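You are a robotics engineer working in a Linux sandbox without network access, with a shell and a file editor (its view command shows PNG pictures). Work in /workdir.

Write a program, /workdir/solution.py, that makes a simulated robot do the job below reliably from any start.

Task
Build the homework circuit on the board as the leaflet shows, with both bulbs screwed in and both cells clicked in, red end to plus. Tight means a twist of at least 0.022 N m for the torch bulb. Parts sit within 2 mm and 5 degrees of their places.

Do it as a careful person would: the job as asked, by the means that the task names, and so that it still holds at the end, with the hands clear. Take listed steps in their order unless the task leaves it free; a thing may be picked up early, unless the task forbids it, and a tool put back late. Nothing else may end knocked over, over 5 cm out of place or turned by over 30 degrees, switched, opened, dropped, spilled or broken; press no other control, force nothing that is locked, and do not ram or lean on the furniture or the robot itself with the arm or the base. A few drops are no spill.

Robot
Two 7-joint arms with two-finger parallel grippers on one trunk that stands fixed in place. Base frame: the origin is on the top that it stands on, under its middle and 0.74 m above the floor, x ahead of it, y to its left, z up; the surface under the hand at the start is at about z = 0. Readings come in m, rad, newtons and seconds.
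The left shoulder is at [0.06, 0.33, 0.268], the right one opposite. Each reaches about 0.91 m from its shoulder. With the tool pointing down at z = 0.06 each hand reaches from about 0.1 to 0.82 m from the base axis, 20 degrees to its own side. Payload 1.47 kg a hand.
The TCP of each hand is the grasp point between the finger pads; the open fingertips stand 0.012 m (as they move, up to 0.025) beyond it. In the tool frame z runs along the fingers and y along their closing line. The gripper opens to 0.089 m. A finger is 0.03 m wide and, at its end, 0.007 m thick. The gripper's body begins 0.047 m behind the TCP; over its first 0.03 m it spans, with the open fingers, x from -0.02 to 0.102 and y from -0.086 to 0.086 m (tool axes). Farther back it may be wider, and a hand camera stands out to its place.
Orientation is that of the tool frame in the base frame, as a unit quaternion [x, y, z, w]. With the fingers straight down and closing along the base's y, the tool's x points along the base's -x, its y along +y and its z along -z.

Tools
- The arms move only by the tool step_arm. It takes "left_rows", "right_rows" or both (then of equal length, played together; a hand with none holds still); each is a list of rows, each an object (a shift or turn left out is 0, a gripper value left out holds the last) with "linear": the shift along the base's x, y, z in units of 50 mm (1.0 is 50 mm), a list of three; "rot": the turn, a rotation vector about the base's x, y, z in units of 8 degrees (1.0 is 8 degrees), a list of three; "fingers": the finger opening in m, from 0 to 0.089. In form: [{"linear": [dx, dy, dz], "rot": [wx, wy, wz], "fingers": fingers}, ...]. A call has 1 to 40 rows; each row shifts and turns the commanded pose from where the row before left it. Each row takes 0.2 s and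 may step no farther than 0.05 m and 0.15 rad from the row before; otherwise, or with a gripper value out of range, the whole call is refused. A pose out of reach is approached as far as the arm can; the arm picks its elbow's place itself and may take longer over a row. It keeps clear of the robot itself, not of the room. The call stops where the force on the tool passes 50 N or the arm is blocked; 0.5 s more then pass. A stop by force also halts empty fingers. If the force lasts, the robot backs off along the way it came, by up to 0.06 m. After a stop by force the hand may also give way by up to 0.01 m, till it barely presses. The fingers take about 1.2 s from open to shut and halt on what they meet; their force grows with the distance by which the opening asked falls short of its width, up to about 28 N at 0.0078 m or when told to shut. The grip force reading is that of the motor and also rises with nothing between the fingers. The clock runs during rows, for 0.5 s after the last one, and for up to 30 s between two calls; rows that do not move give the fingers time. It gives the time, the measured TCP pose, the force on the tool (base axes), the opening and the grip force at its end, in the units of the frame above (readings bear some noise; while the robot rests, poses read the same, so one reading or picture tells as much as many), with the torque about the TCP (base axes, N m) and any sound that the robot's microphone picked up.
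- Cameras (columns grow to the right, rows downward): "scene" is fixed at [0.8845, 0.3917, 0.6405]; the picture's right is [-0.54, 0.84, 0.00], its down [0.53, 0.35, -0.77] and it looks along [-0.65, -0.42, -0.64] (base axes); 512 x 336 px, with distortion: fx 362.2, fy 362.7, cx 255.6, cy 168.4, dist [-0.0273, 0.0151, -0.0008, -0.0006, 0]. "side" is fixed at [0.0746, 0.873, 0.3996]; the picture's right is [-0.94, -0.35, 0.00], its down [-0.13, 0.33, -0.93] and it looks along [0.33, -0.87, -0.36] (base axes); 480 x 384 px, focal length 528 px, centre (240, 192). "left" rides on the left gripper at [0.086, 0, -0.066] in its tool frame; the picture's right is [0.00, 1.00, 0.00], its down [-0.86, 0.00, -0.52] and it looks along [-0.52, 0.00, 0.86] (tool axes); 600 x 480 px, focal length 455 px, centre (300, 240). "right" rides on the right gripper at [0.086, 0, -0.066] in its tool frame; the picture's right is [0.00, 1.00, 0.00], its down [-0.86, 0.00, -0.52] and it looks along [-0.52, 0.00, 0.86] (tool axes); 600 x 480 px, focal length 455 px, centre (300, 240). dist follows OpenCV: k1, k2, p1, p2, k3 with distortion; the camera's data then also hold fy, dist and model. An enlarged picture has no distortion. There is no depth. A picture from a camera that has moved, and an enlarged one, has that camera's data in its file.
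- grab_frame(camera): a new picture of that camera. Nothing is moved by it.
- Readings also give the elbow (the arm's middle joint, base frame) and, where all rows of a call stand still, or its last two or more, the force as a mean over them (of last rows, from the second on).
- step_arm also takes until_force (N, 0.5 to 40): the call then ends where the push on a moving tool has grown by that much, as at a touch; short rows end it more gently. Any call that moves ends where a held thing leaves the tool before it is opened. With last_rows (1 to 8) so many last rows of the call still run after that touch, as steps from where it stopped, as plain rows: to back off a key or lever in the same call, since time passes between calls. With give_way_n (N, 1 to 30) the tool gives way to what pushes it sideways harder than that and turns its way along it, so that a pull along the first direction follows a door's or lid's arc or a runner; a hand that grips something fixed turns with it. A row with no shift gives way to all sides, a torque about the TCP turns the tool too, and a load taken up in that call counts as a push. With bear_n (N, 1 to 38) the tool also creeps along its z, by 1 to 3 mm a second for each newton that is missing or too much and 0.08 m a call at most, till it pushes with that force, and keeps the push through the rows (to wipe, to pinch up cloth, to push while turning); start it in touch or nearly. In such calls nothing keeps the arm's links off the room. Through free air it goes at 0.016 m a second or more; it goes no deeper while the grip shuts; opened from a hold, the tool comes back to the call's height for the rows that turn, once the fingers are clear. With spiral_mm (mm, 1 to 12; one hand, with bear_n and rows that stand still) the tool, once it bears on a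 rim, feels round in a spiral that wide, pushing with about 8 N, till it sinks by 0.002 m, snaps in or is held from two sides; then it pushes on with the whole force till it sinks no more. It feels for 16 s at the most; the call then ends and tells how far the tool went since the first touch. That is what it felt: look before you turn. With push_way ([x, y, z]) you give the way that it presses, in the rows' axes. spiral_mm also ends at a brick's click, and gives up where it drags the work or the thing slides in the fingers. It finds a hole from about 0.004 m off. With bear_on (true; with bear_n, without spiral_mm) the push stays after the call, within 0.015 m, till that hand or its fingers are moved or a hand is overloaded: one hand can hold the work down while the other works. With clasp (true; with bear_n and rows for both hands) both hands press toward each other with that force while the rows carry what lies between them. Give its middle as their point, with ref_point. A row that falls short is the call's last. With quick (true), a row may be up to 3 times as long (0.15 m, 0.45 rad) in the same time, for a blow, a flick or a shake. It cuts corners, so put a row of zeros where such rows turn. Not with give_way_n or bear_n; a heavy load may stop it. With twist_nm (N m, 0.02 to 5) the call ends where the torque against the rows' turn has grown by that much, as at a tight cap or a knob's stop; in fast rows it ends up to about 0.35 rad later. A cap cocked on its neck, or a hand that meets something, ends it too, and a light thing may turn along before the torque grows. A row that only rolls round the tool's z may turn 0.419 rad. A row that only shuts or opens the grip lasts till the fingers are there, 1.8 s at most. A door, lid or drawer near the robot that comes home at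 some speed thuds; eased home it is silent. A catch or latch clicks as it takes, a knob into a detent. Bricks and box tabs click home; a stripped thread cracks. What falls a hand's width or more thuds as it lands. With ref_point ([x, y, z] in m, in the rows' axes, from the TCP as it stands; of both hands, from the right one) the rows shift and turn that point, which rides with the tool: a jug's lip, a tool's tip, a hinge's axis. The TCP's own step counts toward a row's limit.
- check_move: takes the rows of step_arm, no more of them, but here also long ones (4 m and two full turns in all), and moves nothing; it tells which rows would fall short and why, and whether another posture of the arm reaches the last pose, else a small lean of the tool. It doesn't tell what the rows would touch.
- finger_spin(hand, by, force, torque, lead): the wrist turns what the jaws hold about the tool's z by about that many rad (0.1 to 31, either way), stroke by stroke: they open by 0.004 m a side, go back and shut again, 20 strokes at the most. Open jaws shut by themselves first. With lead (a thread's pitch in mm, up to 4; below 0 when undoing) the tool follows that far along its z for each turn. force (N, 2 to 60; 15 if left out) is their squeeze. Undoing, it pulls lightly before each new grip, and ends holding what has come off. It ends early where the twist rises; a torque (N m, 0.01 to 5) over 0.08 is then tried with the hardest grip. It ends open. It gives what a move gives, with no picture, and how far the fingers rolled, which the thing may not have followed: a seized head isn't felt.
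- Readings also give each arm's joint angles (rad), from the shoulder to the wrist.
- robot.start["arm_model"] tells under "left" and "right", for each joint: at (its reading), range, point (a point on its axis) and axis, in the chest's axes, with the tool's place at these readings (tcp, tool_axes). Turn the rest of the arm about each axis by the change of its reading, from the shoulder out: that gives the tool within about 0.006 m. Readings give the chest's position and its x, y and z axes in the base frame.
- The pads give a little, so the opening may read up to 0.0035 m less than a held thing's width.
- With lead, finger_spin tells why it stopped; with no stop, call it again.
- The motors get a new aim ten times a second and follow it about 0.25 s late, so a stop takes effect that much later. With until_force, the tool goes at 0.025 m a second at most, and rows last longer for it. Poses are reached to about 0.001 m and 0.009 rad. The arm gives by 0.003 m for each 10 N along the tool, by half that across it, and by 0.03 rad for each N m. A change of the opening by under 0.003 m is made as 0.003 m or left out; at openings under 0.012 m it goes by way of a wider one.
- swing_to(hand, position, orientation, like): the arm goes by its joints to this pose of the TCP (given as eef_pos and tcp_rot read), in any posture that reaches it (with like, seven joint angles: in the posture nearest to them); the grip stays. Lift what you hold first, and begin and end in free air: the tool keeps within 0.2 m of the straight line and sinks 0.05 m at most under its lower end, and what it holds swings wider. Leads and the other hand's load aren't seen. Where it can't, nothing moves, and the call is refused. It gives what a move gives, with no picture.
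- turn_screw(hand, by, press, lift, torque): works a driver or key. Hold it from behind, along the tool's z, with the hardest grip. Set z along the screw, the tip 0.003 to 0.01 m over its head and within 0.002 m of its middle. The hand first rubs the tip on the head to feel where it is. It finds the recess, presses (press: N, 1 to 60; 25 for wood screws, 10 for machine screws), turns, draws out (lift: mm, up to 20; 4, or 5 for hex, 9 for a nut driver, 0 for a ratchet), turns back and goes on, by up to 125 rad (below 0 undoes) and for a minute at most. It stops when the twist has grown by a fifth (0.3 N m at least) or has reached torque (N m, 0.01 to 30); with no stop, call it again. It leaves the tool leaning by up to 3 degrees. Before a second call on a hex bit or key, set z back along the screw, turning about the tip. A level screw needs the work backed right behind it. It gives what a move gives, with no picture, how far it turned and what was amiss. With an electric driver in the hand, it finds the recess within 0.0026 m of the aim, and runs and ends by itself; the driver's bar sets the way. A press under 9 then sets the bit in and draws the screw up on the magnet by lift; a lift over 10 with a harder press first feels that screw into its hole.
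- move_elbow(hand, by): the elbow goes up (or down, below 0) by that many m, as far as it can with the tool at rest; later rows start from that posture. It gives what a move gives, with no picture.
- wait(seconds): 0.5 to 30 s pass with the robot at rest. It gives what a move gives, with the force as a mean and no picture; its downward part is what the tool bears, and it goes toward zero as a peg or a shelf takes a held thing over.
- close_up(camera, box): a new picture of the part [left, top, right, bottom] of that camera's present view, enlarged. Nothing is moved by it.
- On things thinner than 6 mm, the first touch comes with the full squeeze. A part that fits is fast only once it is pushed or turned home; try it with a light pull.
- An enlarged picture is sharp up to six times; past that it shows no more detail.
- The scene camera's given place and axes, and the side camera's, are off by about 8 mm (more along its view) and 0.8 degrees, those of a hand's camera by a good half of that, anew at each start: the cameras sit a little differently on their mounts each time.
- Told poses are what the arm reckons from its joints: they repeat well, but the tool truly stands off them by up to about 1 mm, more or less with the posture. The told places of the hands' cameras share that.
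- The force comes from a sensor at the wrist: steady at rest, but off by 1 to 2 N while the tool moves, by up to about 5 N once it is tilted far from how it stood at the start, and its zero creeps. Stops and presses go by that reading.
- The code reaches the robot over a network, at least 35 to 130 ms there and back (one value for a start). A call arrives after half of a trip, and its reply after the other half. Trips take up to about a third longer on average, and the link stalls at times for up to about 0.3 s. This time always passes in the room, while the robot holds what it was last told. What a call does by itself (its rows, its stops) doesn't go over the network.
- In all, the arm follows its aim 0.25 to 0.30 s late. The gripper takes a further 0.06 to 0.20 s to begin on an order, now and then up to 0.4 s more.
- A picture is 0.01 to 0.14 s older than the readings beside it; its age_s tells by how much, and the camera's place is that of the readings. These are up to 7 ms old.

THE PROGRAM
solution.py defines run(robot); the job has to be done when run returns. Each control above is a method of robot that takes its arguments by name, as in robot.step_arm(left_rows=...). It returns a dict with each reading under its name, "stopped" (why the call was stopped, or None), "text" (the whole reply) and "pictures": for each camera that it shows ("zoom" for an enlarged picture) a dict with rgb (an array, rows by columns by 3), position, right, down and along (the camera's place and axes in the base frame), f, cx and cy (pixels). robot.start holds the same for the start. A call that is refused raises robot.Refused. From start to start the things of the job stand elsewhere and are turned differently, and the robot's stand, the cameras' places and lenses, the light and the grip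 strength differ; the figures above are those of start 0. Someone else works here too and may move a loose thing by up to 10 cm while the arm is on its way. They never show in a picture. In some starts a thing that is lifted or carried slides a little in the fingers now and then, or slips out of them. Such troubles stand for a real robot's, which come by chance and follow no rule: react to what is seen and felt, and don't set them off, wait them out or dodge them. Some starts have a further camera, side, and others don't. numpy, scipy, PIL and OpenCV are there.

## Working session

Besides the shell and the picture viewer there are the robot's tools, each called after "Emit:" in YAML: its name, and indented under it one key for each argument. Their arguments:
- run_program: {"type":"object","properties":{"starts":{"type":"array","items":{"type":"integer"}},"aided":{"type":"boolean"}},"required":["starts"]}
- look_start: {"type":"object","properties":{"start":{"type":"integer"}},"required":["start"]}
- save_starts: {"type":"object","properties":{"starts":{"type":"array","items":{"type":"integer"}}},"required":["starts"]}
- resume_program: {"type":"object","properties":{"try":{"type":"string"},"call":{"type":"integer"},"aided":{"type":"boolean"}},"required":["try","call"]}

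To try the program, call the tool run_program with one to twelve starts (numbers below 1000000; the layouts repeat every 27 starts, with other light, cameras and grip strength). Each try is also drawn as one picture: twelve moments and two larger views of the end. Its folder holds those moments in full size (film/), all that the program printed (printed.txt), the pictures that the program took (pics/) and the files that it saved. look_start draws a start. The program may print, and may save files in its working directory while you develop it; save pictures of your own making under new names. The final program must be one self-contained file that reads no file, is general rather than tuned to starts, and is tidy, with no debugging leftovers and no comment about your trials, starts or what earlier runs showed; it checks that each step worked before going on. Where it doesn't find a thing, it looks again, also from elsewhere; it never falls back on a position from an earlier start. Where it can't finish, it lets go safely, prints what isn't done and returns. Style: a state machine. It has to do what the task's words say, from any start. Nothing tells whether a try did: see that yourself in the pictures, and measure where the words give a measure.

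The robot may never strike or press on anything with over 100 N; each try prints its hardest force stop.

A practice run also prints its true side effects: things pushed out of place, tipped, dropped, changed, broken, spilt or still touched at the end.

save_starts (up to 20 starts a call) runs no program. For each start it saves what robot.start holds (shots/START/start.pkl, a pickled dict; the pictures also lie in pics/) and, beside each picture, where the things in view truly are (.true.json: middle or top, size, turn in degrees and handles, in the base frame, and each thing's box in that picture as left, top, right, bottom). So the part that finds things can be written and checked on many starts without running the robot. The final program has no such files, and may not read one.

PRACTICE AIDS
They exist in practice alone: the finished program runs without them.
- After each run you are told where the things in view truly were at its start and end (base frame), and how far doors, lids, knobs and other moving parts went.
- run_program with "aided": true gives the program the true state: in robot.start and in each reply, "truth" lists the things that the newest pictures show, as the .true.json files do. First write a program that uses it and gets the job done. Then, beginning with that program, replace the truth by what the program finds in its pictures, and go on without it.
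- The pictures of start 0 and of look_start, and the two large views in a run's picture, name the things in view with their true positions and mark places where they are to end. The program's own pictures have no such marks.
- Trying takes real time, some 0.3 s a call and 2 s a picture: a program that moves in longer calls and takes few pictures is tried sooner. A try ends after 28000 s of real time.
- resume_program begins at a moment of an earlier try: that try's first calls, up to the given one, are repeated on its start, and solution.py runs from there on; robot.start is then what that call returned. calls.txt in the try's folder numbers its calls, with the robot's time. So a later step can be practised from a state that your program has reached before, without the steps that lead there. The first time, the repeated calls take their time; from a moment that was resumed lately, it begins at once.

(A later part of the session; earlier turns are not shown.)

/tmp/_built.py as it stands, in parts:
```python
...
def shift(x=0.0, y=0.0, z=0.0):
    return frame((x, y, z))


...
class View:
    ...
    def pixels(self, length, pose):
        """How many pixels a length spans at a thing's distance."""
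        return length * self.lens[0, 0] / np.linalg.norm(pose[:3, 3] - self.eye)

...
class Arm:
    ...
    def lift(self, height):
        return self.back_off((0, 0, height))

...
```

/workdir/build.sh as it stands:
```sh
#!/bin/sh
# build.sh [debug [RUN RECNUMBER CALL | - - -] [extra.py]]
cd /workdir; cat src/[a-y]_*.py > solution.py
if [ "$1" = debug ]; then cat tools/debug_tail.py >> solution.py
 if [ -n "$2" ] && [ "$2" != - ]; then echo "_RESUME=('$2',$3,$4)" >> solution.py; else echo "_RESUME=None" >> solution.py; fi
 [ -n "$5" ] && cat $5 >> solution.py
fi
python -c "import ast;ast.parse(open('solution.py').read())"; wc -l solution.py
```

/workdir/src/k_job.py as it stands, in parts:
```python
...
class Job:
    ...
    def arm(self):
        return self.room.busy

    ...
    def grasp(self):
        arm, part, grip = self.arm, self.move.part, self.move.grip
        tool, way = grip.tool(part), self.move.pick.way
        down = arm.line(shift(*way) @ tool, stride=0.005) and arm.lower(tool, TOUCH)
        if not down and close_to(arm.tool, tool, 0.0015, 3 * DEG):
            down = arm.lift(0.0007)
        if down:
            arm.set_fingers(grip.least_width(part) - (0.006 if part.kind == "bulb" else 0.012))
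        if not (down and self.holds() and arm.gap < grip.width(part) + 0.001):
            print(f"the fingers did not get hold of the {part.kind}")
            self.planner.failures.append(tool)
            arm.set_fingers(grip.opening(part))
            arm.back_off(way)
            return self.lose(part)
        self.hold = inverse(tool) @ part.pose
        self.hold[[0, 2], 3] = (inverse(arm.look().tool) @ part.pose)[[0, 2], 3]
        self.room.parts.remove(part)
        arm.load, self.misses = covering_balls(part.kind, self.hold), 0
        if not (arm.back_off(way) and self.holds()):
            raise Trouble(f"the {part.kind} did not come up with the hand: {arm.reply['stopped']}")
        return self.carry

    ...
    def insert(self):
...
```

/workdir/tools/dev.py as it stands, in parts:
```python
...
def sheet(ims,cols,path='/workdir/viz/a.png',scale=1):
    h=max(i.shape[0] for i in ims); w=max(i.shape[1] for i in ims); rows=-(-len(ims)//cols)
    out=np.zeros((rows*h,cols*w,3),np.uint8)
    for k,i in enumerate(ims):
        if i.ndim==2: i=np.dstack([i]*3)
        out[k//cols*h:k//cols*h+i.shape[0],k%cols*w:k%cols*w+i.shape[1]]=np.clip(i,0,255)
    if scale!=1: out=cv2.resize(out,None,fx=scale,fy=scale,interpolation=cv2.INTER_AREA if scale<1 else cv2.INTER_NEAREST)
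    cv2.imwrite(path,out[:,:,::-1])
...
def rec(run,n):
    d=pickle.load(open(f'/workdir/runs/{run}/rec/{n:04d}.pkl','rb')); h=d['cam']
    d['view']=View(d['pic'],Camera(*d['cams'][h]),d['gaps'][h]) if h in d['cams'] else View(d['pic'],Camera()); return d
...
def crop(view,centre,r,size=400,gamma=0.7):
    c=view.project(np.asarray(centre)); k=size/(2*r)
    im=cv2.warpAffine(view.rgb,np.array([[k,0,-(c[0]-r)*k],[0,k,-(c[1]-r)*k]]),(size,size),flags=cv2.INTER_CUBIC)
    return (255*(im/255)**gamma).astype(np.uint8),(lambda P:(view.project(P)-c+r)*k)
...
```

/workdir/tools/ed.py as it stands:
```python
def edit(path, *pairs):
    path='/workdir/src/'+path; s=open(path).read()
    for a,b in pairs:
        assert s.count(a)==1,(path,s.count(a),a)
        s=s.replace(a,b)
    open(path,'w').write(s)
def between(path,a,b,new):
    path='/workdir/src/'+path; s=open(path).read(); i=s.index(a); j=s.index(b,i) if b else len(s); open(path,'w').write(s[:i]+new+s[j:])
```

```bash
cd /workdir; cut -c1-210 runs/036_start150/log.txt | grep -v "board share\|height" | head -130
```

```text
== search t=0
571 grab_frame right
574 grab_frame right
579 grab_frame right
583 grab_frame right
586 grab_frame right
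591 grab_frame right
== choose t=31
== approach t=41 bulb right Grip(yaw=180, lean=0, offset=0.0, shallow=True, room=0.0045) TABLE cost 1.7 [ 0.393 -0.34   0.012] -> [0.32  0.1   0.008]
592 step_arm r 1  [0.2395, -0.1716, 0.1408] F [-1.0, -0.6, 1.2] gap 0.0242 0.1 
593 step_arm r 2  [0.2395, -0.1716, 0.1408] F [-1.0, -0.7, 1.2] gap 0.0242 0.0 
597 grab_frame right
   part bulb hits 46/47 sure 0.98 moved [ 1.1 -0.4  0.3] [-0.  -0.1  0.5] err [ 4.9 -2.7  0. ] yaw 145.5/-34.0
== grasp t=56
598 step_arm r 2  [0.3912, -0.3386, 0.0909] F [-0.5, -0.5, 0.7] gap 0.0242 0.1 
599 step_arm r 15 {'until_force': 4.0} [0.3915, -0.3387, 0.0384] F [-0.5, -0.6, 1.2] gap 0.0242 0.0 stopped in row 15 (right hand): the force on the tool changed by as much as was asked; the commanded pose now 
>> the fingers did not get hold of the bulb
600 step_arm r 1  [0.3915, -0.3387, 0.0384] F [-0.5, -0.6, 1.1] gap 0.0242 0.3 
601 step_arm r 2  [0.3916, -0.3387, 0.0384] F [-0.2, -0.5, 1.0] gap 0.0242 0.0 
602 step_arm r 7  [0.391, -0.3389, 0.0932] F [-0.4, -0.4, 0.5] gap 0.0242 0.1 
== search t=64
604 step_arm r 1  [0.3747, -0.3107, 0.2164] F [-0.7, -0.4, 0.5] gap 0.0889 0.0 
605 step_arm r 2  [0.3747, -0.3107, 0.2164] F [-0.7, -0.2, 0.5] gap 0.0889 0.1 
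607 grab_frame right
611 grab_frame right
614 grab_frame right
618 grab_frame right
622 grab_frame right
627 grab_frame right
== choose t=92
== approach t=94 bulb right Grip(yaw=0, lean=0, offset=-0.007, shallow=True, room=0.0028) TABLE cost 9.0 [ 0.186 -0.17   0.009] -> [0.216 0.093 0.01 ]
628 step_arm r 1  [0.4026, -0.297, 0.1485] F [-0.5, -0.6, 0.8] gap 0.0203 0.1 
629 step_arm r 2  [0.4026, -0.297, 0.1485] F [-0.5, -0.6, 0.8] gap 0.0203 0.0 
635 grab_frame right
   part bulb hits 44/46 sure 0.96 moved [0.  0.7 0.5] [ 3.6 -0.  -0. ] err [ 0.   1.1 -6.3] yaw -131.6/114.0
== grasp t=102
636 step_arm r 2  [0.1784, -0.1693, 0.0883] F [-0.6, -0.5, 0.6] gap 0.0203 0.1 
637 step_arm r 15 {'until_force': 4.0} [0.1785, -0.1692, 0.0338] F [-0.6, -0.4, 0.9] gap 0.0203 0.0 
638 step_arm r 1  [0.1785, -0.1692, 0.0338] F [-0.5, -0.6, 0.7] gap 0.0148 16.4 
639 step_arm r 2  [0.1785, -0.1692, 0.0338] F [-0.5, -0.5, 0.8] gap 0.0148 16.5 
641 grab_frame right
642 step_arm r 7  [0.1781, -0.1697, 0.0891] F [-0.5, -0.4, 0.5] gap 0.0148 16.8 
== carry t=113
== lay_down t=121
647 step_arm r 13 {'until_force': 4.0} [0.2068, 0.0775, 0.0381] F [-2.7, 0.4, -1.1] gap 0.0148 16.8 
648 step_arm r 16 {'until_force': 4.0} [0.2065, 0.0778, 0.028] F [-2.7, 0.6, -0.9] gap 0.0148 16.9 stopped in row 15 (right hand): the force on the tool changed by as much as was asked; the commanded pose now l
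649 step_arm r 1  [0.2065, 0.0777, 0.0279] F [-2.8, 0.4, -1.5] gap 0.0207 0.1 
650 step_arm r 2  [0.2065, 0.0778, 0.028] F [-2.7, 0.6, -1.5] gap 0.0207 0.0 
651 step_arm r 7  [0.207, 0.0774, 0.0825] F [-2.8, 0.5, -1.6] gap 0.0207 0.1 
== search t=133
661 step_arm l 1  [0.2061, 0.0594, 0.2156] F [0.4, -0.7, -0.2] gap 0.0889 0.0 
662 step_arm l 2  [0.2061, 0.0594, 0.2156] F [0.3, -0.5, -0.2] gap 0.0889 0.1 
664 grab_frame left
668 grab_frame left
671 grab_frame left
675 grab_frame left
679 grab_frame left
684 grab_frame left
== choose t=172
== approach t=173 bulb right Grip(yaw=180, lean=50, offset=0.0, shallow=False, room=0.0045) slot cost 1.8 [0.212 0.086 0.008] -> [ 0.315 -0.08   0.048]
685 step_arm r 1  [0.1111, -0.707, 0.3986] F [-0.5, -0.7, 0.6] gap 0.0238 0.1 
686 step_arm r 2  [0.1112, -0.707, 0.3987] F [-0.6, -0.4, 0.6] gap 0.0238 0.1 
698 grab_frame right
   part bulb hits 44/45 sure 0.98 moved [-0.  -0.4  0.3] [-0.  -0.  -0.1] err [3.1 5.  1.7] yaw -120.2/-33.0
== grasp t=188
699 step_arm r 2  [0.2162, 0.0942, 0.086] F [-3.3, -1.6, 1.6] gap 0.0238 0.0 
700 step_arm r 15 {'until_force': 4.0} [0.2161, 0.0943, 0.0312] F [-3.2, -1.3, 1.6] gap 0.0238 0.1 
701 step_arm r 1  [0.2161, 0.0943, 0.0312] F [-3.3, -1.3, 1.7] gap 0.0144 16.7 
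702 step_arm r 2  [0.2161, 0.0943, 0.0312] F [-3.3, -1.5, 1.7] gap 0.0144 16.1 
704 grab_frame right
705 step_arm r 7  [0.2164, 0.0945, 0.0862] F [-3.4, -1.6, 1.4] gap 0.0144 16.6 
== carry t=200
== align t=206
710 grab_frame right
   part bulb hits 26/32 sure 0.81 moved [ 0.4  0.  -0. ] [ 0. -0.  0.] err [0.1 0.4 5.8] yaw -93.0/116.0
   part bulb hits 22/32 sure 0.69 moved [ 0.5  0.  -0. ] [-0. -0.  0.] err [0.1 0.4 5.7] yaw -94.2/116.0
711 step_arm r 10 {'until_force': 4.0} [0.3301, -0.0659, 0.0866] F [-1.6, -0.8, 1.1] gap 0.0144 16.0 
713 grab_frame right
   part bulb hits 24/32 sure 0.75 moved [ 0.5 -0.  -0. ] [ 0. -0.  0.] err [0.4 0.5 5.5] yaw -86.4/116.0
   part bulb hits 24/38 sure 0.63 moved [ 0.5 -0.2 -0. ] [-0. -0.  0.] err [0.5 0.3 5.5] yaw -89.5/116.0
714 step_arm r 3 {'until_force': 4.0} [0.3303, -0.0677, 0.0815] F [-1.7, -0.8, 1.0] gap 0.0144 16.6 
== insert t=214
715 step_arm r 19 {'until_force': 4.0} [0.3301, -0.0674, 0.0663] F [-1.9, -0.6, 1.8] gap 0.0144 16.3 stopped in row 18 (right hand): the force on the tool changed by as much as was asked; the commanded pose now
716 step_arm r 1  [0.3301, -0.0674, 0.0662] F [-1.9, -0.8, 0.9] gap 0.0238 0.2 
717 step_arm r 2  [0.3301, -0.0674, 0.0663] F [-2.1, -0.7, 1.0] gap 0.0238 0.0 
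718 step_arm r 7  [0.3302, -0.0667, 0.122] F [-1.8, -0.6, 1.1] gap 0.0238 0.1 
== screw t=223
719 step_arm r 1  [0.3302, -0.0668, 0.1218] F [-1.7, -0.8, 1.0] gap 0.0238 0.1 
720 step_arm r 2  [0.3302, -0.0668, 0.1218] F [-1.8, -0.7, 1.0] gap 0.0238 0.0 
721 swing r [ 0.327 -0.076  0.124] self [0.183, 0.228] dq 0.14
723 step_arm r 15 {'until_force': 4.0} [0.3149, -0.0793, 0.0737] F [-0.6, -0.5, 0.6] gap 0.0238 0.1 
724 finger_spin r 0 {'by': 16, 'force': 20, 'torque': 0.06, 'lead': 1.8} [0.3146, -0.0793, 0.0718] F [-0.6, -0.5, 0.3] gap 0.0218 0.0 the twist at the wrist rose to the torque asked for fingers rolled: 12.619 s
725 step_arm r 7  [0.3145, -0.0792, 0.1275] F [-0.7, -0.3, 0.3] gap 0.0218 0.1 
== check t=292
727 grab_frame right
   part bulb hits 31/31 sure 1.00 moved [ 1.5  0.3 -0.1] [-0. -0.  0.] err [0.2 0.4 5.9] yaw -46.4/116.0
== choose t=293
== approach t=302 bulb right Grip(yaw=0, lean=0, offset=0.0, shallow=True, room=0.0045) TABLE cost 1.6 [ 0.386 -0.335  0.011] -> [0.32  0.1   0.008]
728 step_arm r 1  [0.3143, -0.0793, 0.1272] F [-0.7, -0.4, 0.3] gap 0.0254 0.1 
729 step_arm r 2  [0.3143, -0.0793, 0.1271] F [-0.7, -0.4, 0.4] gap 0.0254 0.0 
732 grab_frame right
   part bulb hits 42/42 sure 1.00 moved [ 0.2 -0.2  0.3] [-0.  -0.  -0.3] err [ 5.2 -3.1 -0.5] yaw 145.2/-38.0
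== grasp t=313
733 step_arm r 2  [0.3861, -0.335, 0.0913] F [-0.8, -0.3, 0.4] gap 0.0254 0.0 
734 step_arm r 15 {'until_force': 4.0} [0.386, -0.3351, 0.0382] F [-1.1, -0.2, 1.2] gap 0.0254 0.0 stopped in row 15 (right hand): the force on the tool changed by as much as was asked; the commanded pose now l
>> the fingers did not get hold of the bulb
735 step_arm r 1  [0.3861, -0.3351, 0.0382] F [-0.7, -0.4, 0.9] gap 0.0254 0.0 
736 step_arm r 2  [0.3861, -0.3351, 0.0382] F [-0.7, -0.4, 0.8] gap 0.0254 0.0 
737 step_arm r 7  [0.3859, -0.3356, 0.0933] F [-0.7, -0.4, 0.4] gap 0.0254 0.0 
== search t=320
739 step_arm r 1  [0.4058, -0.3593, 0.2163] F [-0.9, -0.6, 0.6] gap 0.0889 0.1 
740 step_arm r 2  [0.4058, -0.3593, 0.2163] F [-0.9, -0.7, 0.6] gap 0.0889 0.1 
742 grab_frame right
745 grab_frame right
749 grab_frame right
753 grab_frame right
757 grab_frame right
762 grab_frame right
== choose t=354
== approach t=362 bulb right Grip(yaw=0, lean=0, offset=0.007, shallow=True, room=0.0045) TABLE cost 2.8 [ 0.387 -0.335  0.011] -> [0.16  0.    0.008]
763 step_arm r 1  [0.3749, -0.3761, 0.1481] F [-0.7, 0.0, 0.4] gap 0.0246 0.2 
764 step_arm r 2  [0.3749, -0.3762, 0.1481] F [-0.6, -0.1, 0.4] gap 0.0246 0.1 
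768 grab_frame right
   part bulb hits 42/42 sure 1.00 moved [-0.  -0.2  0.3] [ 0.  -0.  -0.1] err [ 5.7 -3.1 -0.3] yaw 145.4/-39.0
== grasp t=375
769 step_arm r 2  [0.3802, -0.331, 0.0908] F [-0.5, -0.3, 0.4] gap 0.0246 0.1 
770 step_arm r 15 {'until_force': 4.0} [0.3805, -0.3306, 0.0366] F [-0.6, -0.4, 1.1] gap 0.0246 0.1 stopped in row 15 (right hand): the force on the tool changed by as much as was asked; the commanded pose now 
771 step_arm r 2  [0.3807, -0.3305, 0.0377] F [-0.7, -0.3, 0.5] gap 0.0246 0.1 
772 step_arm r 1  [0.381, -0.3304, 0.0378] F [-0.8, -0.3, 2.9] gap 0.0137 17.6 
773 step_arm r 2  [0.381, -0.3304, 0.0378] F [-0.8, -0.4, 2.9] gap 0.0137 17.3 
```

```bash
cd /workdir; cut -c1-210 runs/036_start150/log.txt | grep -v "board share\|height" | sed -n 131,190p; python - <<'E'
import sys; sys.path.insert(0,'/workdir/tools')
from dev import *
ims=[]
for n in (597,732,768,775,742,753,757,762):
    try: r=rec('036_start150',n)
    except Exception as e: continue
    v=r['view']; c=np.array([0.383,-0.333,0.011]); ims.append(crop(v,c,v.pixels(0.045,shift(*c)),400)[0])
sheet(ims,4)
E
```

```text
775 grab_frame right
776 step_arm r 7  [0.3805, -0.3309, 0.055] F [-0.7, -0.6, 0.3] gap 0.009 0.3 stopped in row 2 (right hand): the held thing left the tool; the commanded pose is now the measured one
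>> grasp: the bulb did not come up with the hand: stopped in row 2 (right hand): the held thing left the tool; the commanded pose is now the measured one
== recover t=388
>> the bulb has slipped out of the fingers
777 step_arm r 5  [0.3802, -0.3311, 0.0846] F [-0.6, -0.1, 0.4] gap 0.009 0.1 
== search t=389
779 step_arm r 1  [0.3941, -0.299, 0.2152] F [-0.8, -0.4, 0.5] gap 0.0889 0.0 
780 step_arm r 2  [0.3941, -0.299, 0.2152] F [-0.7, -0.5, 0.6] gap 0.0889 0.0 
782 grab_frame right
786 grab_frame right
790 grab_frame right
794 grab_frame right
798 grab_frame right
802 grab_frame right
== choose t=423
== approach t=431 bulb right Grip(yaw=0, lean=0, offset=0.007, shallow=True, room=0.0045) TABLE cost 2.9 [ 0.387 -0.334  0.011] -> [0.16  0.    0.008]
803 step_arm r 1  [0.4278, -0.3423, 0.148] F [-0.7, -0.3, 0.7] gap 0.0246 0.0 
804 step_arm r 2  [0.4278, -0.3423, 0.148] F [-0.8, -0.4, 0.8] gap 0.0246 0.1 
807 grab_frame right
   part bulb hits 42/42 sure 1.00 moved [ 0.2 -0.   0.2] [ 0.   0.  -0.5] err [ 4.5 -3.6 -0.6] yaw 141.4/-109.0
== grasp t=441
808 step_arm r 2  [0.3808, -0.3291, 0.0904] F [-0.9, -0.3, 0.5] gap 0.0246 0.1 
809 step_arm r 15 {'until_force': 4.0} [0.3806, -0.3288, 0.0369] F [-0.8, -0.2, 1.3] gap 0.0246 0.1 stopped in row 15 (right hand): the force on the tool changed by as much as was asked; the commanded pose now 
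810 step_arm r 2  [0.3806, -0.3289, 0.0377] F [-0.6, -0.4, 0.6] gap 0.0246 0.0 
811 step_arm r 1  [0.3806, -0.3289, 0.0375] F [-0.8, -0.2, 0.6] gap 0.0137 16.0 
812 step_arm r 2  [0.3806, -0.3289, 0.0375] F [-0.8, -0.2, 0.7] gap 0.0137 16.3 
814 grab_frame right
815 step_arm r 7  [0.3804, -0.3292, 0.0929] F [-0.9, -0.1, 0.7] gap 0.0137 17.0 
== carry t=454
== lay_down t=460
819 step_arm r 12 {'until_force': 4.0} [0.1524, 0.0004, 0.0446] F [-1.0, -0.4, 0.5] gap 0.0137 16.4 
820 step_arm r 16 {'until_force': 4.0} [0.1528, 0.0005, 0.0338] F [-0.7, -0.2, 0.9] gap 0.0137 16.1 stopped in row 15 (right hand): the force on the tool changed by as much as was asked; the commanded pose now 
821 step_arm r 1  [0.1528, 0.0005, 0.0337] F [-0.6, -0.2, 0.7] gap 0.0242 0.0 
822 step_arm r 2  [0.1528, 0.0005, 0.0338] F [-0.7, -0.3, 0.6] gap 0.0242 0.0 
823 step_arm r 7  [0.153, 0.0006, 0.0891] F [-0.7, -0.4, 0.6] gap 0.0242 0.0 
== choose t=471
== approach t=472 bulb right Grip(yaw=180, lean=50, offset=0.0, shallow=False, room=0.0045) slot cost 2.1 [0.16  0.    0.008] -> [ 0.245 -0.08   0.048]
824 step_arm r 1  [0.153, 0.0005, 0.0889] F [-0.7, 0.0, 0.5] gap 0.0242 0.1 
825 step_arm r 2  [0.153, 0.0006, 0.0889] F [-0.8, -0.2, 0.5] gap 0.0242 0.1 
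826 swing r [ 0.159 -0.011  0.073] self [0.052, 0.166] dq 0.16
830 grab_frame right
   part bulb hits 47/47 sure 1.00 moved [-0.4 -0.5  0. ] [-0. -0. -0.] err [ 6.4 -0.5  0.7] yaw 180.0/-70.0
== grasp t=479
831 step_arm r 2  [0.1694, 0.0015, 0.0846] F [-3.1, 0.1, 0.2] gap 0.0242 0.0 
832 step_arm r 15 {'until_force': 4.0} [0.1691, 0.0011, 0.0301] F [-3.0, 0.2, 0.2] gap 0.0242 0.1 
833 step_arm r 1  [0.169, 0.0011, 0.03] F [-3.0, 0.1, 0.2] gap 0.0144 16.8 
834 step_arm r 2  [0.169, 0.0011, 0.03] F [-3.2, 0.2, 0.3] gap 0.0144 16.5 
836 grab_frame right
837 step_arm r 7  [0.1694, 0.0009, 0.0855] F [-3.0, 0.2, 0.2] gap 0.0144 16.6 
== carry t=490
== align t=497
842 grab_frame right
   part bulb hits 26/34 sure 0.76 moved [ 0.2 -0.  -0. ] [0. 0. 0.] err [-0.5  0.7  5.5] yaw -57.8/126.0
   part bulb hits 23/34 sure 0.68 moved [ 0.4 -0.  -0. ] [ 0. -0.  0.] err [-0.5  0.6  5.4] yaw -56.9/126.0
843 step_arm r 10 {'until_force': 4.0} [0.2336, -0.0605, 0.0807] F [-2.7, -1.8, 1.6] gap 0.0144 16.9 
845 grab_frame right
   part bulb hits 26/34 sure 0.76 moved [ 0.1  0.  -0. ] [-0. -0. -0.] err [-0.7  0.4  5.8] yaw -56.6/126.0
   part bulb hits 27/34 sure 0.79 moved [ 0.2 -0.  -0. ] [ 0. -0.  0.] err [-0.6  0.4  5.8] yaw -59.0/126.0
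846 step_arm r 3 {'until_force': 4.0} [0.233, -0.061, 0.0749] F [-2.9, -1.7, 1.6] gap 0.0144 16.7 
```

View /workdir/viz/a.png

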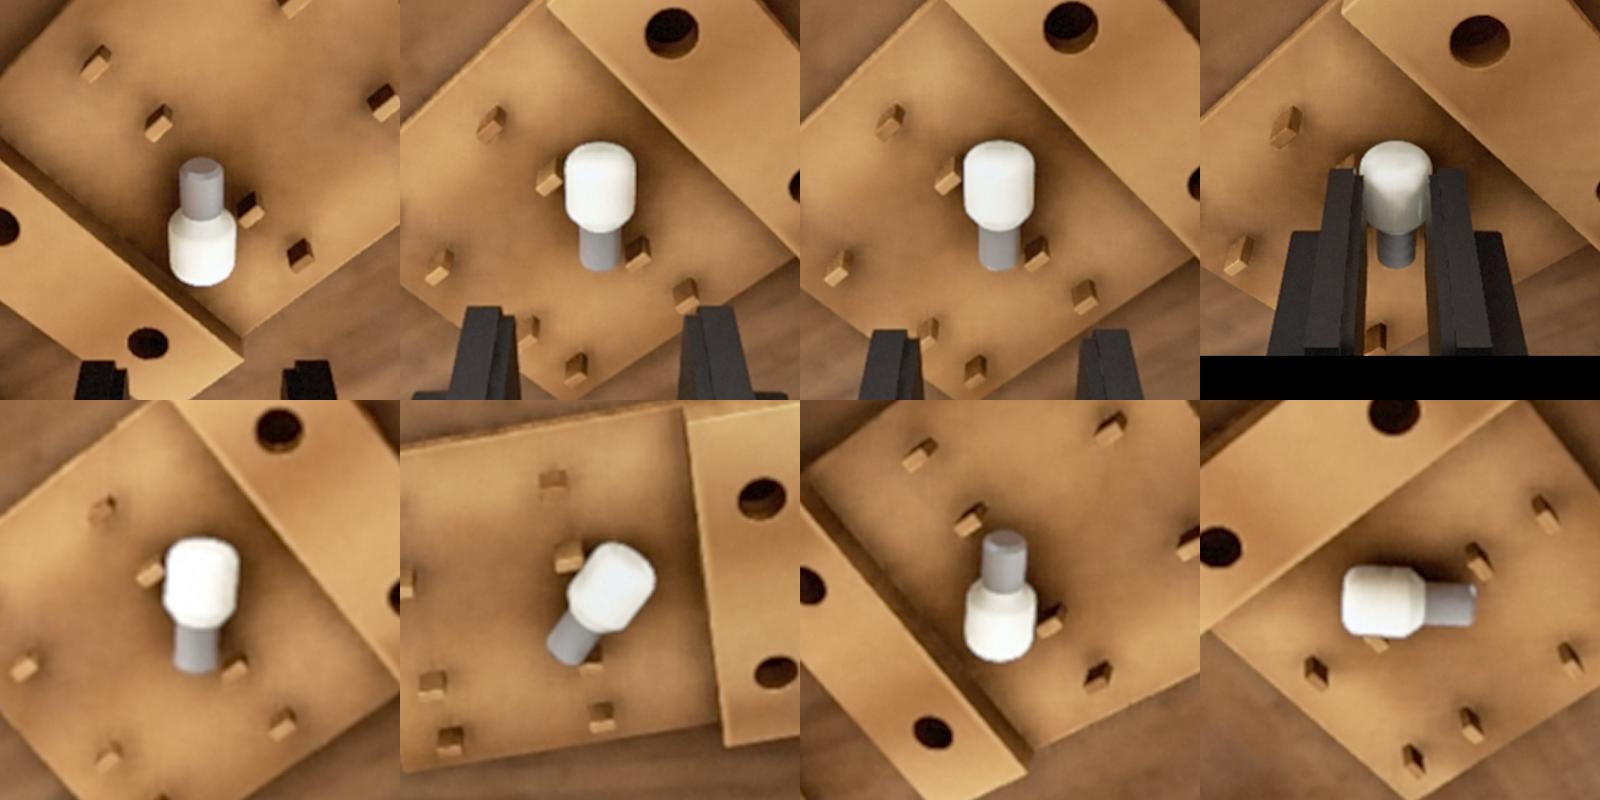

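```bash
cd /workdir; python - <<'E'
import sys; sys.path.insert(0,'/workdir/tools')
from ed import *
edit('k_job.py',('down = arm.lift(0.0007)','down = arm.lift(0.0003)'))
E
./build.sh; python tools/lint.py; ./build.sh debug; rm -rf /tmp/src_037; cp -r src /tmp/src_037
```

```text
2387 solution.py
undefined set()
unused []
2489 solution.py
```

Emit:
run_program:
  starts: [154,155,156,157,158,159,160,161,162,163]
  aided: false

```text
start 154: the program ran to its end; ended at 1145 s after 664 calls; force stops 0; side effects: none; picture: runs/037_start154/film.png
truly, at the start (base frame, m): blue link middle [0.149, 0.018, 0.008], turned 7.0 degrees; blue link middle [0.149, 0.241, 0.008], turned 114.0 degrees; blue link middle [0.331, 0.103, 0.008], turned 121.0 degrees; blue link middle [0.134, 0.138, 0.008], turned -65.0 degrees; blue link middle [0.169, -0.073, 0.008], turned 65.0 degrees; red switch block middle [0.174, -0.148, 0.014], turned -70.0 degrees; green resistor block middle [0.418, 0.237, 0.011], turned -19.0 degrees; yellow bulb holder middle [0.293, -0.28, 0.013], turned 152.0 degrees; yellow bulb holder middle [0.27, -0.463, 0.013], turned 22.0 degrees; torch bulb middle [0.174, -0.228, 0.007], turned -110.0 degrees; red-tipped cell middle [0.106, -0.127, 0.007], turned -47.0 degrees; torch bulb middle [0.429, -0.174, 0.007], turned -119.0 degrees; red-tipped cell middle [0.218, -0.352, 0.007], turned 116.0 degrees; bulb and cell rack middle [0.395, -0.323, 0.007], turned -90.0 degrees; circuit leaflet middle [0.608, -0.067, 0.133], turned -88.0 degrees; wooden push knob middle [0.365, 0.325, 0.017], turned -90.0 degrees
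truly, at the end (base frame, m): blue link middle [0.28, -0.045, 0.02], turned 180.0 degrees; blue link middle [0.35, -0.186, 0.02], turned 180.0 degrees; blue link middle [0.35, 0.025, 0.02], turned -180.0 degrees; blue link middle [0.315, -0.15, 0.02], turned 90.0 degrees; blue link middle [0.315, -0.01, 0.02], turned 90.0 degrees; red switch block middle [0.385, -0.151, 0.026], turned 90.0 degrees; green resistor block middle [0.28, -0.115, 0.023], turned 0.0 degrees; yellow bulb holder middle [0.315, -0.081, 0.025], turned 90.0 degrees; yellow bulb holder middle [0.245, -0.08, 0.025], turned 89.0 degrees; torch bulb middle [0.245, -0.08, 0.043], turned 52.0 degrees; red-tipped cell middle [0.385, -0.08, 0.023], turned -90.0 degrees; torch bulb middle [0.315, -0.081, 0.043], turned 29.0 degrees; red-tipped cell middle [0.385, -0.01, 0.023], turned -90.0 degrees; red crossbar middle [0.212, 0.77, 0.007], turned -90.0 degrees; pillar block middle [0.325, 0.722, 0.013], turned 0.0 degrees; white filling horn middle [0.311, 0.807, 0.013], turned -90.0 degrees
real 1270 s, 664 calls, 106 pictures

start 155: the program ran to its end; ended at 1132 s after 661 calls; force stops 0; side effects: none; picture: runs/037_start155/film.png
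truly, at the start (base frame, m): blue link middle [0.334, 0.212, 0.008], turned -95.0 degrees; blue link middle [0.26, 0.23, 0.008], turned 63.0 degrees; blue link middle [0.161, 0.085, 0.008], turned 120.0 degrees; blue link middle [0.124, 0.22, 0.008], turned -129.0 degrees; blue link middle [0.313, 0.319, 0.008], turned -30.0 degrees; red switch block middle [0.212, -0.167, 0.014], turned -10.0 degrees; green resistor block middle [0.453, 0.266, 0.011], turned 132.0 degrees; yellow bulb holder middle [0.295, -0.242, 0.013], turned -16.0 degrees; yellow bulb holder middle [0.159, -0.281, 0.013], turned -25.0 degrees; torch bulb middle [0.179, -0.02, 0.007], turned 138.0 degrees; red-tipped cell middle [0.302, -0.146, 0.007], turned 18.0 degrees; torch bulb middle [0.443, -0.311, 0.007], turned -157.0 degrees; red-tipped cell middle [0.272, -0.302, 0.007], turned 68.0 degrees; wooden push knob middle [0.365, 0.425, 0.017], turned -90.0 degrees; circuit leaflet middle [0.605, 0.1, 0.133], turned -92.0 degrees; bulb and cell rack middle [0.395, -0.223, 0.007], turned -90.0 degrees
truly, at the end (base frame, m): blue link middle [0.28, 0.055, 0.02], turned -1.0 degrees; blue link middle [0.315, 0.09, 0.02], turned 90.0 degrees; blue link middle [0.315, -0.05, 0.02], turned 90.0 degrees; blue link middle [0.35, -0.085, 0.02], turned 0.0 degrees; blue link middle [0.35, 0.125, 0.02], turned -180.0 degrees; red switch block middle [0.385, -0.05, 0.026], turned 90.0 degrees; green resistor block middle [0.28, -0.015, 0.023], turned 180.0 degrees; yellow bulb holder middle [0.315, 0.02, 0.025], turned 91.0 degrees; yellow bulb holder middle [0.245, 0.02, 0.025], turned 90.0 degrees; torch bulb middle [0.315, 0.02, 0.043], turned 27.0 degrees; red-tipped cell middle [0.385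, 0.02, 0.023], turned -90.0 degrees; torch bulb middle [0.245, 0.02, 0.043], turned -166.0 degrees; red-tipped cell middle [0.385, 0.09, 0.023], turned -90.0 degrees; steel barrel middle [0.245, 0.515, 0.045], turned -90.0 degrees; red crossbar middle [0.212, 0.87, 0.007], turned -90.0 degrees
real 1227 s, 661 calls, 109 pictures

start 156: the program ran to its end; ended at 1261 s after 738 calls; force stops 0; side effects: none; picture: runs/037_start156/film.png
truly, at the start (base frame, m): blue link middle [0.396, 0.606, 0.008], turned -44.0 degrees; blue link middle [0.145, 0.546, 0.008], turned 79.0 degrees; blue link middle [0.144, 0.677, 0.008], turned 172.0 degrees; blue link middle [0.201, 0.602, 0.008], turned 47.0 degrees; blue link middle [0.146, 0.428, 0.008], turned -150.0 degrees; red switch block middle [0.251, 0.148, 0.014], turned 89.0 degrees; green resistor block middle [0.262, 0.67, 0.011], turned -23.0 degrees; yellow bulb holder middle [0.218, 0.014, 0.013], turned 155.0 degrees; yellow bulb holder middle [0.311, 0.103, 0.013], turned 45.0 degrees; torch bulb middle [0.434, 0.365, 0.007], turned -76.0 degrees; red-tipped cell middle [0.376, 0.105, 0.007], turned 162.0 degrees; torch bulb middle [0.118, 0.162, 0.007], turned 103.0 degrees; red-tipped cell middle [0.174, 0.274, 0.007], turned -115.0 degrees; white plug middle [0.559, 0.01, 0.005], turned 0.0 degrees; bulb and cell rack middle [0.395, 0.177, 0.007], turned -90.0 degrees; green plug middle [0.627, 0.004, 0.005], turned 0.0 degrees
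truly, at the end (base frame, m): blue link middle [0.35, 0.525, 0.02], turned 180.0 degrees; blue link middle [0.315, 0.35, 0.02], turned -90.0 degrees; blue link middle [0.315, 0.49, 0.02], turned 90.0 degrees; blue link middle [0.281, 0.455, 0.02], turned 0.0 degrees; blue link middle [0.35, 0.314, 0.02], turned -180.0 degrees; red switch block middle [0.385, 0.35, 0.026], turned 90.0 degrees; green resistor block middle [0.28, 0.385, 0.023], turned 0.0 degrees; yellow bulb holder middle [0.315, 0.42, 0.025], turned 89.0 degrees; yellow bulb holder middle [0.245, 0.42, 0.025], turned -90.0 degrees; torch bulb middle [0.245, 0.42, 0.043], turned 109.0 degrees; red-tipped cell middle [0.385, 0.49, 0.023], turned -90.0 degrees; torch bulb middle [0.315, 0.42, 0.043], turned -88.0 degrees; red-tipped cell middle [0.386, 0.42, 0.023], turned -90.0 degrees; orange seal ring middle [0.228, 0.82, 0.004], turned -90.0 degrees; steel barrel middle [0.245, 0.915, 0.045], turned -90.0 degrees; rubber buffer middle [0.3, 0.825, 0.007], turned -90.0 degrees
the fingers did not get hold of the holder
the fingers did not get hold of the cell
real 1377 s, 738 calls, 123 pictures

start 157: the program ran to its end; ended at 1320 s after 739 calls; force stops 0; side effects: none; picture: runs/037_start157/film.png
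truly, at the start (base frame, m): blue link middle [0.154, 0.007, 0.008], turned -116.0 degrees; blue link middle [0.168, 0.097, 0.008], turned -28.0 degrees; blue link middle [0.33, 0.338, 0.008], turned -127.0 degrees; blue link middle [0.468, 0.249, 0.008], turned 163.0 degrees; blue link middle [0.288, 0.236, 0.008], turned 99.0 degrees; red switch block middle [0.233, -0.343, 0.014], turned 152.0 degrees; green resistor block middle [0.109, 0.177, 0.011], turned -82.0 degrees; yellow bulb holder middle [0.081, -0.042, 0.013], turned -147.0 degrees; yellow bulb holder middle [0.292, -0.335, 0.013], turned 69.0 degrees; torch bulb middle [0.485, -0.268, 0.007], turned 139.0 degrees; red-tipped cell middle [0.265, -0.169, 0.007], turned 102.0 degrees; torch bulb middle [0.12, -0.2, 0.007], turned -50.0 degrees; red-tipped cell middle [0.473, 0.048, 0.007], turned -70.0 degrees; circuit leaflet middle [0.613, 0.014, 0.133], turned -88.0 degrees; wooden push knob middle [0.365, 0.425, 0.017], turned -90.0 degrees; bulb and cell rack middle [0.395, -0.223, 0.007], turned -90.0 degrees
truly, at the end (base frame, m): blue link middle [0.28, 0.055, 0.02], turned 0.0 degrees; blue link middle [0.315, 0.09, 0.02], turned -90.0 degrees; blue link middle [0.315, -0.05, 0.02], turned -90.0 degrees; blue link middle [0.35, -0.085, 0.02], turned 180.0 degrees; blue link middle [0.35, 0.125, 0.02], turned -180.0 degrees; red switch block middle [0.385, -0.05, 0.026], turned -90.0 degrees; green resistor block middle [0.28, -0.015, 0.023], turned 180.0 degrees; yellow bulb holder middle [0.245, 0.02, 0.025], turned -90.0 degrees; yellow bulb holder middle [0.315, 0.02, 0.025], turned 91.0 degrees; torch bulb middle [0.315, 0.02, 0.043], turned 12.0 degrees; red-tipped cell middle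 [0.385, 0.02, 0.023], turned -90.0 degrees; torch bulb middle [0.245, 0.02, 0.043], turned -89.0 degrees; red-tipped cell middle [0.385, 0.09, 0.023], turned -90.0 degrees; steel barrel middle [0.245, 0.515, 0.045], turned -90.0 degrees; red crossbar middle [0.212, 0.87, 0.007], turned -90.0 degrees
carry: the right arm did not get to where it was sent: stopped (right hand): the held thing left the tool; the commanded pose is now the measured one
the link has slipped out of the fingers
real 1433 s, 737 calls, 120 pictures

start 158: the program ran to its end; ended at 1148 s after 699 calls; force stops 0; side effects: none; picture: runs/037_start158/film.png
truly, at the start (base frame, m): blue link middle [0.13, -0.039, 0.008], turned -20.0 degrees; blue link middle [0.562, 0.223, 0.008], turned -123.0 degrees; blue link middle [0.236, 0.137, 0.008], turned -179.0 degrees; blue link middle [0.264, 0.247, 0.008], turned -14.0 degrees; blue link middle [0.493, 0.185, 0.008], turned -36.0 degrees; red switch block middle [0.299, -0.278, 0.014], turned 119.0 degrees; green resistor block middle [0.165, 0.185, 0.011], turned -127.0 degrees; yellow bulb holder middle [0.113, -0.116, 0.013], turned -17.0 degrees; yellow bulb holder middle [0.162, -0.229, 0.013], turned -64.0 degrees; torch bulb middle [0.433, -0.146, 0.007], turned -36.0 degrees; red-tipped cell middle [0.309, -0.408, 0.007], turned 89.0 degrees; torch bulb middle [0.239, -0.392, 0.007], turned 6.0 degrees; red-tipped cell middle [0.437, -0.254, 0.009], turned 116.0 degrees; circuit leaflet middle [0.592, -0.143, 0.133], turned -93.0 degrees; bulb and cell rack middle [0.404, -0.331, 0.007], turned -91.0 degrees; wooden push knob middle [0.365, 0.325, 0.017], turned -90.0 degrees
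truly, at the end (base frame, m): blue link middle [0.315, -0.15, 0.02], turned -90.0 degrees; blue link middle [0.35, -0.185, 0.02], turned 180.0 degrees; blue link middle [0.35, 0.025, 0.02], turned 0.0 degrees; blue link middle [0.28, -0.045, 0.02], turned 0.0 degrees; blue link middle [0.315, -0.01, 0.02], turned 90.0 degrees; red switch block middle [0.385, -0.15, 0.026], turned 90.0 degrees; green resistor block middle [0.28, -0.115, 0.023], turned 0.0 degrees; yellow bulb holder middle [0.315, -0.08, 0.025], turned -89.0 degrees; yellow bulb holder middle [0.245, -0.08, 0.025], turned 90.0 degrees; torch bulb middle [0.245, -0.08, 0.043], turned 89.0 degrees; red-tipped cell middle [0.385, -0.01, 0.023], turned -90.0 degrees; torch bulb middle [0.315, -0.08, 0.043], turned 14.0 degrees; red-tipped cell middle [0.385, -0.08, 0.023], turned -90.0 degrees; red crossbar middle [0.212, 0.77, 0.007], turned -90.0 degrees; pillar block middle [0.325, 0.722, 0.013], turned 0.0 degrees; white filling horn middle [0.311, 0.807, 0.013], turned -90.0 degrees
carry: the left arm did not get to where it was sent: stopped (left hand): the held thing left the tool; the commanded pose is now the measured one
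the link has slipped out of the fingers
real 1253 s, 699 calls, 117 pictures

start 159: the program ran to its end; ended at 1202 s after 721 calls; force stops 0; side effects: none; picture: runs/037_start159/film.png
truly, at the start (base frame, m): blue link middle [0.37, 0.249, 0.008], turned -39.0 degrees; blue link middle [0.417, 0.34, 0.008], turned 18.0 degrees; blue link middle [0.191, 0.256, 0.008], turned -76.0 degrees; blue link middle [0.142, 0.046, 0.008], turned 83.0 degrees; blue link middle [0.396, 0.183, 0.008], turned -54.0 degrees; red switch block middle [0.116, -0.227, 0.014], turned -120.0 degrees; green resistor block middle [0.143, 0.188, 0.011], turned -176.0 degrees; yellow bulb holder middle [0.261, -0.372, 0.013], turned 72.0 degrees; yellow bulb holder middle [0.301, -0.218, 0.013], turned 135.0 degrees; torch bulb middle [0.433, -0.099, 0.007], turned 163.0 degrees; red-tipped cell middle [0.133, -0.077, 0.007], turned 125.0 degrees; torch bulb middle [0.519, -0.195, 0.007], turned 15.0 degrees; red-tipped cell middle [0.212, -0.248, 0.007], turned -167.0 degrees; circuit leaflet middle [0.559, 0.104, 0.133], turned -89.0 degrees; wooden push knob middle [0.365, 0.425, 0.017], turned -90.0 degrees; bulb and cell rack middle [0.395, -0.223, 0.007], turned -90.0 degrees
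truly, at the end (base frame, m): blue link middle [0.35, 0.125, 0.02], turned 180.0 degrees; blue link middle [0.315, -0.051, 0.02], turned -90.0 degrees; blue link middle [0.35, -0.085, 0.02], turned 1.0 degrees; blue link middle [0.28, 0.055, 0.02], turned -180.0 degrees; blue link middle [0.315, 0.09, 0.02], turned -90.0 degrees; red switch block middle [0.385, -0.05, 0.026], turned -90.0 degrees; green resistor block middle [0.28, -0.015, 0.023], turned 180.0 degrees; yellow bulb holder middle [0.245, 0.02, 0.025], turned -89.0 degrees; yellow bulb holder middle [0.315, 0.02, 0.025], turned -90.0 degrees; torch bulb middle [0.315, 0.02, 0.043], turned 170.0 degrees; red-tipped cell middle [0.385, 0.02, 0.023], turned -90.0 degrees; torch bulb middle [0.245, 0.02, 0.043], turned 90.0 degrees; red-tipped cell middle [0.385, 0.09, 0.023], turned -90.0 degrees
the fingers did not get hold of the cell
real 1301 s, 721 calls, 118 pictures

start 160: the program ran to its end; ended at 1228 s after 714 calls; force stops 0; side effects: none; picture: runs/037_start160/film.png
truly, at the start (base frame, m): blue link middle [0.268, 0.116, 0.008], turned -153.0 degrees; blue link middle [0.051, 0.166, 0.008], turned 75.0 degrees; blue link middle [0.223, 0.19, 0.008], turned 169.0 degrees; blue link middle [0.166, 0.075, 0.008], turned 157.0 degrees; blue link middle [0.132, -0.013, 0.008], turned 46.0 degrees; red switch block middle [0.158, -0.246, 0.014], turned -23.0 degrees; green resistor block middle [0.455, 0.164, 0.011], turned 104.0 degrees; yellow bulb holder middle [0.147, -0.44, 0.013], turned 4.0 degrees; yellow bulb holder middle [0.233, -0.361, 0.013], turned 168.0 degrees; torch bulb middle [0.304, -0.425, 0.007], turned -129.0 degrees; red-tipped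 cell middle [0.351, -0.24, 0.007], turned -62.0 degrees; torch bulb middle [0.439, -0.115, 0.007], turned -80.0 degrees; red-tipped cell middle [0.186, -0.317, 0.007], turned 160.0 degrees; circuit leaflet middle [0.589, -0.105, 0.133], turned -92.0 degrees; bulb and cell rack middle [0.395, -0.323, 0.007], turned -90.0 degrees; white plug middle [0.559, -0.49, 0.005], turned 0.0 degrees
truly, at the end (base frame, m): blue link middle [0.35, 0.025, 0.02], turned 0.0 degrees; blue link middle [0.35, -0.185, 0.02], turned 180.0 degrees; blue link middle [0.315, -0.15, 0.02], turned -90.0 degrees; blue link middle [0.315, -0.01, 0.02], turned -90.0 degrees; blue link middle [0.28, -0.045, 0.02], turned 0.0 degrees; red switch block middle [0.385, -0.15, 0.026], turned 90.0 degrees; green resistor block middle [0.28, -0.115, 0.023], turned 0.0 degrees; yellow bulb holder middle [0.245, -0.08, 0.025], turned 90.0 degrees; yellow bulb holder middle [0.315, -0.08, 0.025], turned -90.0 degrees; torch bulb middle [0.245, -0.08, 0.043], turned 110.0 degrees; red-tipped cell middle [0.385, -0.08, 0.023], turned -90.0 degrees; torch bulb middle [0.315, -0.08, 0.043], turned -30.0 degrees; red-tipped cell middle [0.385, -0.01, 0.023], turned -90.0 degrees
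carry: the right arm did not get to where it was sent: stopped (right hand): the held thing left the tool; the commanded pose is now the measured one
the link has slipped out of the fingers
real 1393 s, 714 calls, 117 pictures

start 161: the program ran to its end; ended at 1148 s after 661 calls; force stops 0; side effects: none; picture: runs/037_start161/film.png
truly, at the start (base frame, m): blue link middle [0.129, 0.13, 0.008], turned 22.0 degrees; blue link middle [0.419, 0.263, 0.008], turned -75.0 degrees; blue link middle [0.237, 0.295, 0.008], turned -14.0 degrees; blue link middle [0.293, 0.232, 0.008], turned -41.0 degrees; blue link middle [0.348, 0.239, 0.008], turned 75.0 degrees; red switch block middle [0.08, -0.197, 0.014], turned 90.0 degrees; green resistor block middle [0.397, 0.366, 0.011], turned 143.0 degrees; yellow bulb holder middle [0.286, -0.216, 0.013], turned -46.0 degrees; yellow bulb holder middle [0.308, -0.143, 0.013], turned -114.0 degrees; torch bulb middle [0.115, -0.051, 0.007], turned 142.0 degrees; red-tipped cell middle [0.122, -0.004, 0.007], turned -139.0 degrees; torch bulb middle [0.246, -0.158, 0.007], turned 50.0 degrees; red-tipped cell middle [0.523, -0.255, 0.007], turned -115.0 degrees; wooden push knob middle [0.365, 0.425, 0.017], turned -90.0 degrees; circuit leaflet middle [0.593, 0.052, 0.133], turned -99.0 degrees; white piston middle [0.34, 0.515, 0.066], turned -90.0 degrees
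truly, at the end (base frame, m): blue link middle [0.28, 0.055, 0.02], turned 0.0 degrees; blue link middle [0.315, 0.09, 0.02], turned -90.0 degrees; blue link middle [0.35, -0.085, 0.02], turned 0.0 degrees; blue link middle [0.35, 0.125, 0.02], turned 180.0 degrees; blue link middle [0.315, -0.05, 0.02], turned -90.0 degrees; red switch block middle [0.385, -0.05, 0.026], turned -90.0 degrees; green resistor block middle [0.28, -0.015, 0.023], turned 180.0 degrees; yellow bulb holder middle [0.245, 0.02, 0.025], turned -91.0 degrees; yellow bulb holder middle [0.315, 0.02, 0.025], turned 90.0 degrees; torch bulb middle [0.245, 0.02, 0.043], turned 147.0 degrees; red-tipped cell middle [0.385, 0.02, 0.023], turned -90.0 degrees; torch bulb middle [0.315, 0.02, 0.043], turned 29.0 degrees; red-tipped cell middle [0.385, 0.09, 0.023], turned -90.0 degrees; steel barrel middle [0.245, 0.515, 0.045], turned -90.0 degrees
real 1237 s, 661 calls, 106 pictures

start 162: the program ran to its end; ended at 1311 s after 736 calls; force stops 0; side effects: none; picture: runs/037_start162/film.png
truly, at the start (base frame, m): blue link middle [0.18, 0.007, 0.008], turned -61.0 degrees; blue link middle [0.042, 0.211, 0.008], turned 93.0 degrees; blue link middle [0.201, 0.198, 0.008], turned 33.0 degrees; blue link middle [0.301, 0.331, 0.008], turned -48.0 degrees; blue link middle [0.118, 0.219, 0.008], turned -60.0 degrees; red switch block middle [0.221, -0.195, 0.014], turned 41.0 degrees; green resistor block middle [0.441, 0.348, 0.011], turned -178.0 degrees; yellow bulb holder middle [0.183, -0.261, 0.013], turned 175.0 degrees; yellow bulb holder middle [0.444, -0.121, 0.013], turned 27.0 degrees; torch bulb middle [0.475, -0.297, 0.007], turned -112.0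 degrees; red-tipped cell middle [0.122, -0.102, 0.007], turned 180.0 degrees; torch bulb middle [0.477, -0.137, 0.008], turned -158.0 degrees; red-tipped cell middle [0.191, -0.07, 0.007], turned -132.0 degrees; wooden push knob middle [0.365, 0.425, 0.017], turned -90.0 degrees; circuit leaflet middle [0.603, 0.044, 0.133], turned -90.0 degrees; bulb and cell rack middle [0.389, -0.247, 0.007], turned -82.0 degrees
truly, at the end (base frame, m): blue link middle [0.315, 0.09, 0.02], turned -90.0 degrees; blue link middle [0.35, -0.085, 0.02], turned 180.0 degrees; blue link middle [0.28, 0.055, 0.02], turned 0.0 degrees; blue link middle [0.35, 0.125, 0.02], turned 1.0 degrees; blue link middle [0.315, -0.05, 0.02], turned -90.0 degrees; red switch block middle [0.385, -0.05, 0.026], turned -90.0 degrees; green resistor block middle [0.28, -0.015, 0.023], turned 0.0 degrees; yellow bulb holder middle [0.245, 0.02, 0.025], turned 89.0 degrees; yellow bulb holder middle [0.315, 0.02, 0.025], turned 91.0 degrees; torch bulb middle [0.245, 0.02, 0.043], turned -75.0 degrees; red-tipped cell middle [0.385, 0.09, 0.023], turned -90.0 degrees; torch bulb middle [0.315, 0.02, 0.043], turned 170.0 degrees; red-tipped cell middle [0.385, 0.02, 0.023], turned -90.0 degrees; steel barrel middle [0.245, 0.515, 0.045], turned -90.0 degrees
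align: the resistor did not get above its place: stopped in row 9 (left hand): the held thing left the tool; the commanded pose is now the measured one
the resistor has slipped out of the fingers
the bulb is not where it was
approach: there is no room for the fingers at the bulb
real 1442 s, 736 calls, 118 pictures

start 163: the program ran to its end; ended at 1053 s after 625 calls; force stops 0; side effects: none; picture: runs/037_start163/film.png
truly, at the start (base frame, m): blue link middle [0.285, 0.689, 0.008], turned 175.0 degrees; blue link middle [0.327, 0.753, 0.008], turned 59.0 degrees; blue link middle [0.286, 0.634, 0.008], turned 173.0 degrees; blue link middle [0.365, 0.632, 0.008], turned 166.0 degrees; blue link middle [0.144, 0.572, 0.008], turned -48.0 degrees; red switch block middle [0.185, 0.447, 0.014], turned -115.0 degrees; green resistor block middle [0.252, 0.589, 0.011], turned 15.0 degrees; yellow bulb holder middle [0.157, 0.347, 0.013], turned 81.0 degrees; yellow bulb holder middle [0.244, 0.055, 0.013], turned 110.0 degrees; torch bulb middle [0.086, 0.135, 0.007], turned -134.0 degrees; red-tipped cell middle [0.324, 0.021, 0.007], turned -106.0 degrees; torch bulb middle [0.228, 0.117, 0.007], turned -109.0 degrees; red-tipped cell middle [0.251, 0.214, 0.007], turned 111.0 degrees; bulb and cell rack middle [0.395, 0.177, 0.007], turned -90.0 degrees; white plug middle [0.559, 0.01, 0.005], turned 0.0 degrees; green plug middle [0.627, 0.004, 0.005], turned 0.0 degrees
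truly, at the end (base frame, m): blue link middle [0.28, 0.455, 0.02], turned 180.0 degrees; blue link middle [0.35, 0.525, 0.02], turned 0.0 degrees; blue link middle [0.315, 0.35, 0.02], turned 90.0 degrees; blue link middle [0.315, 0.49, 0.02], turned 90.0 degrees; blue link middle [0.35, 0.314, 0.02], turned 0.0 degrees; red switch block middle [0.385, 0.35, 0.026], turned 90.0 degrees; green resistor block middle [0.281, 0.385, 0.023], turned 0.0 degrees; yellow bulb holder middle [0.245, 0.42, 0.025], turned 91.0 degrees; yellow bulb holder middle [0.315, 0.42, 0.025], turned 90.0 degrees; torch bulb middle [0.315, 0.42, 0.043], turned 26.0 degrees; red-tipped cell middle [0.385, 0.42, 0.023], turned -90.0 degrees; torch bulb middle [0.245, 0.42, 0.043], turned 107.0 degrees; red-tipped cell middle [0.385, 0.49, 0.023], turned -90.0 degrees; orange seal ring middle [0.228, 0.82, 0.004], turned -90.0 degrees; steel barrel middle [0.245, 0.915, 0.045], turned -90.0 degrees; rubber buffer middle [0.3, 0.825, 0.007], turned -90.0 degrees
real 1172 s, 625 calls, 105 pictures
```

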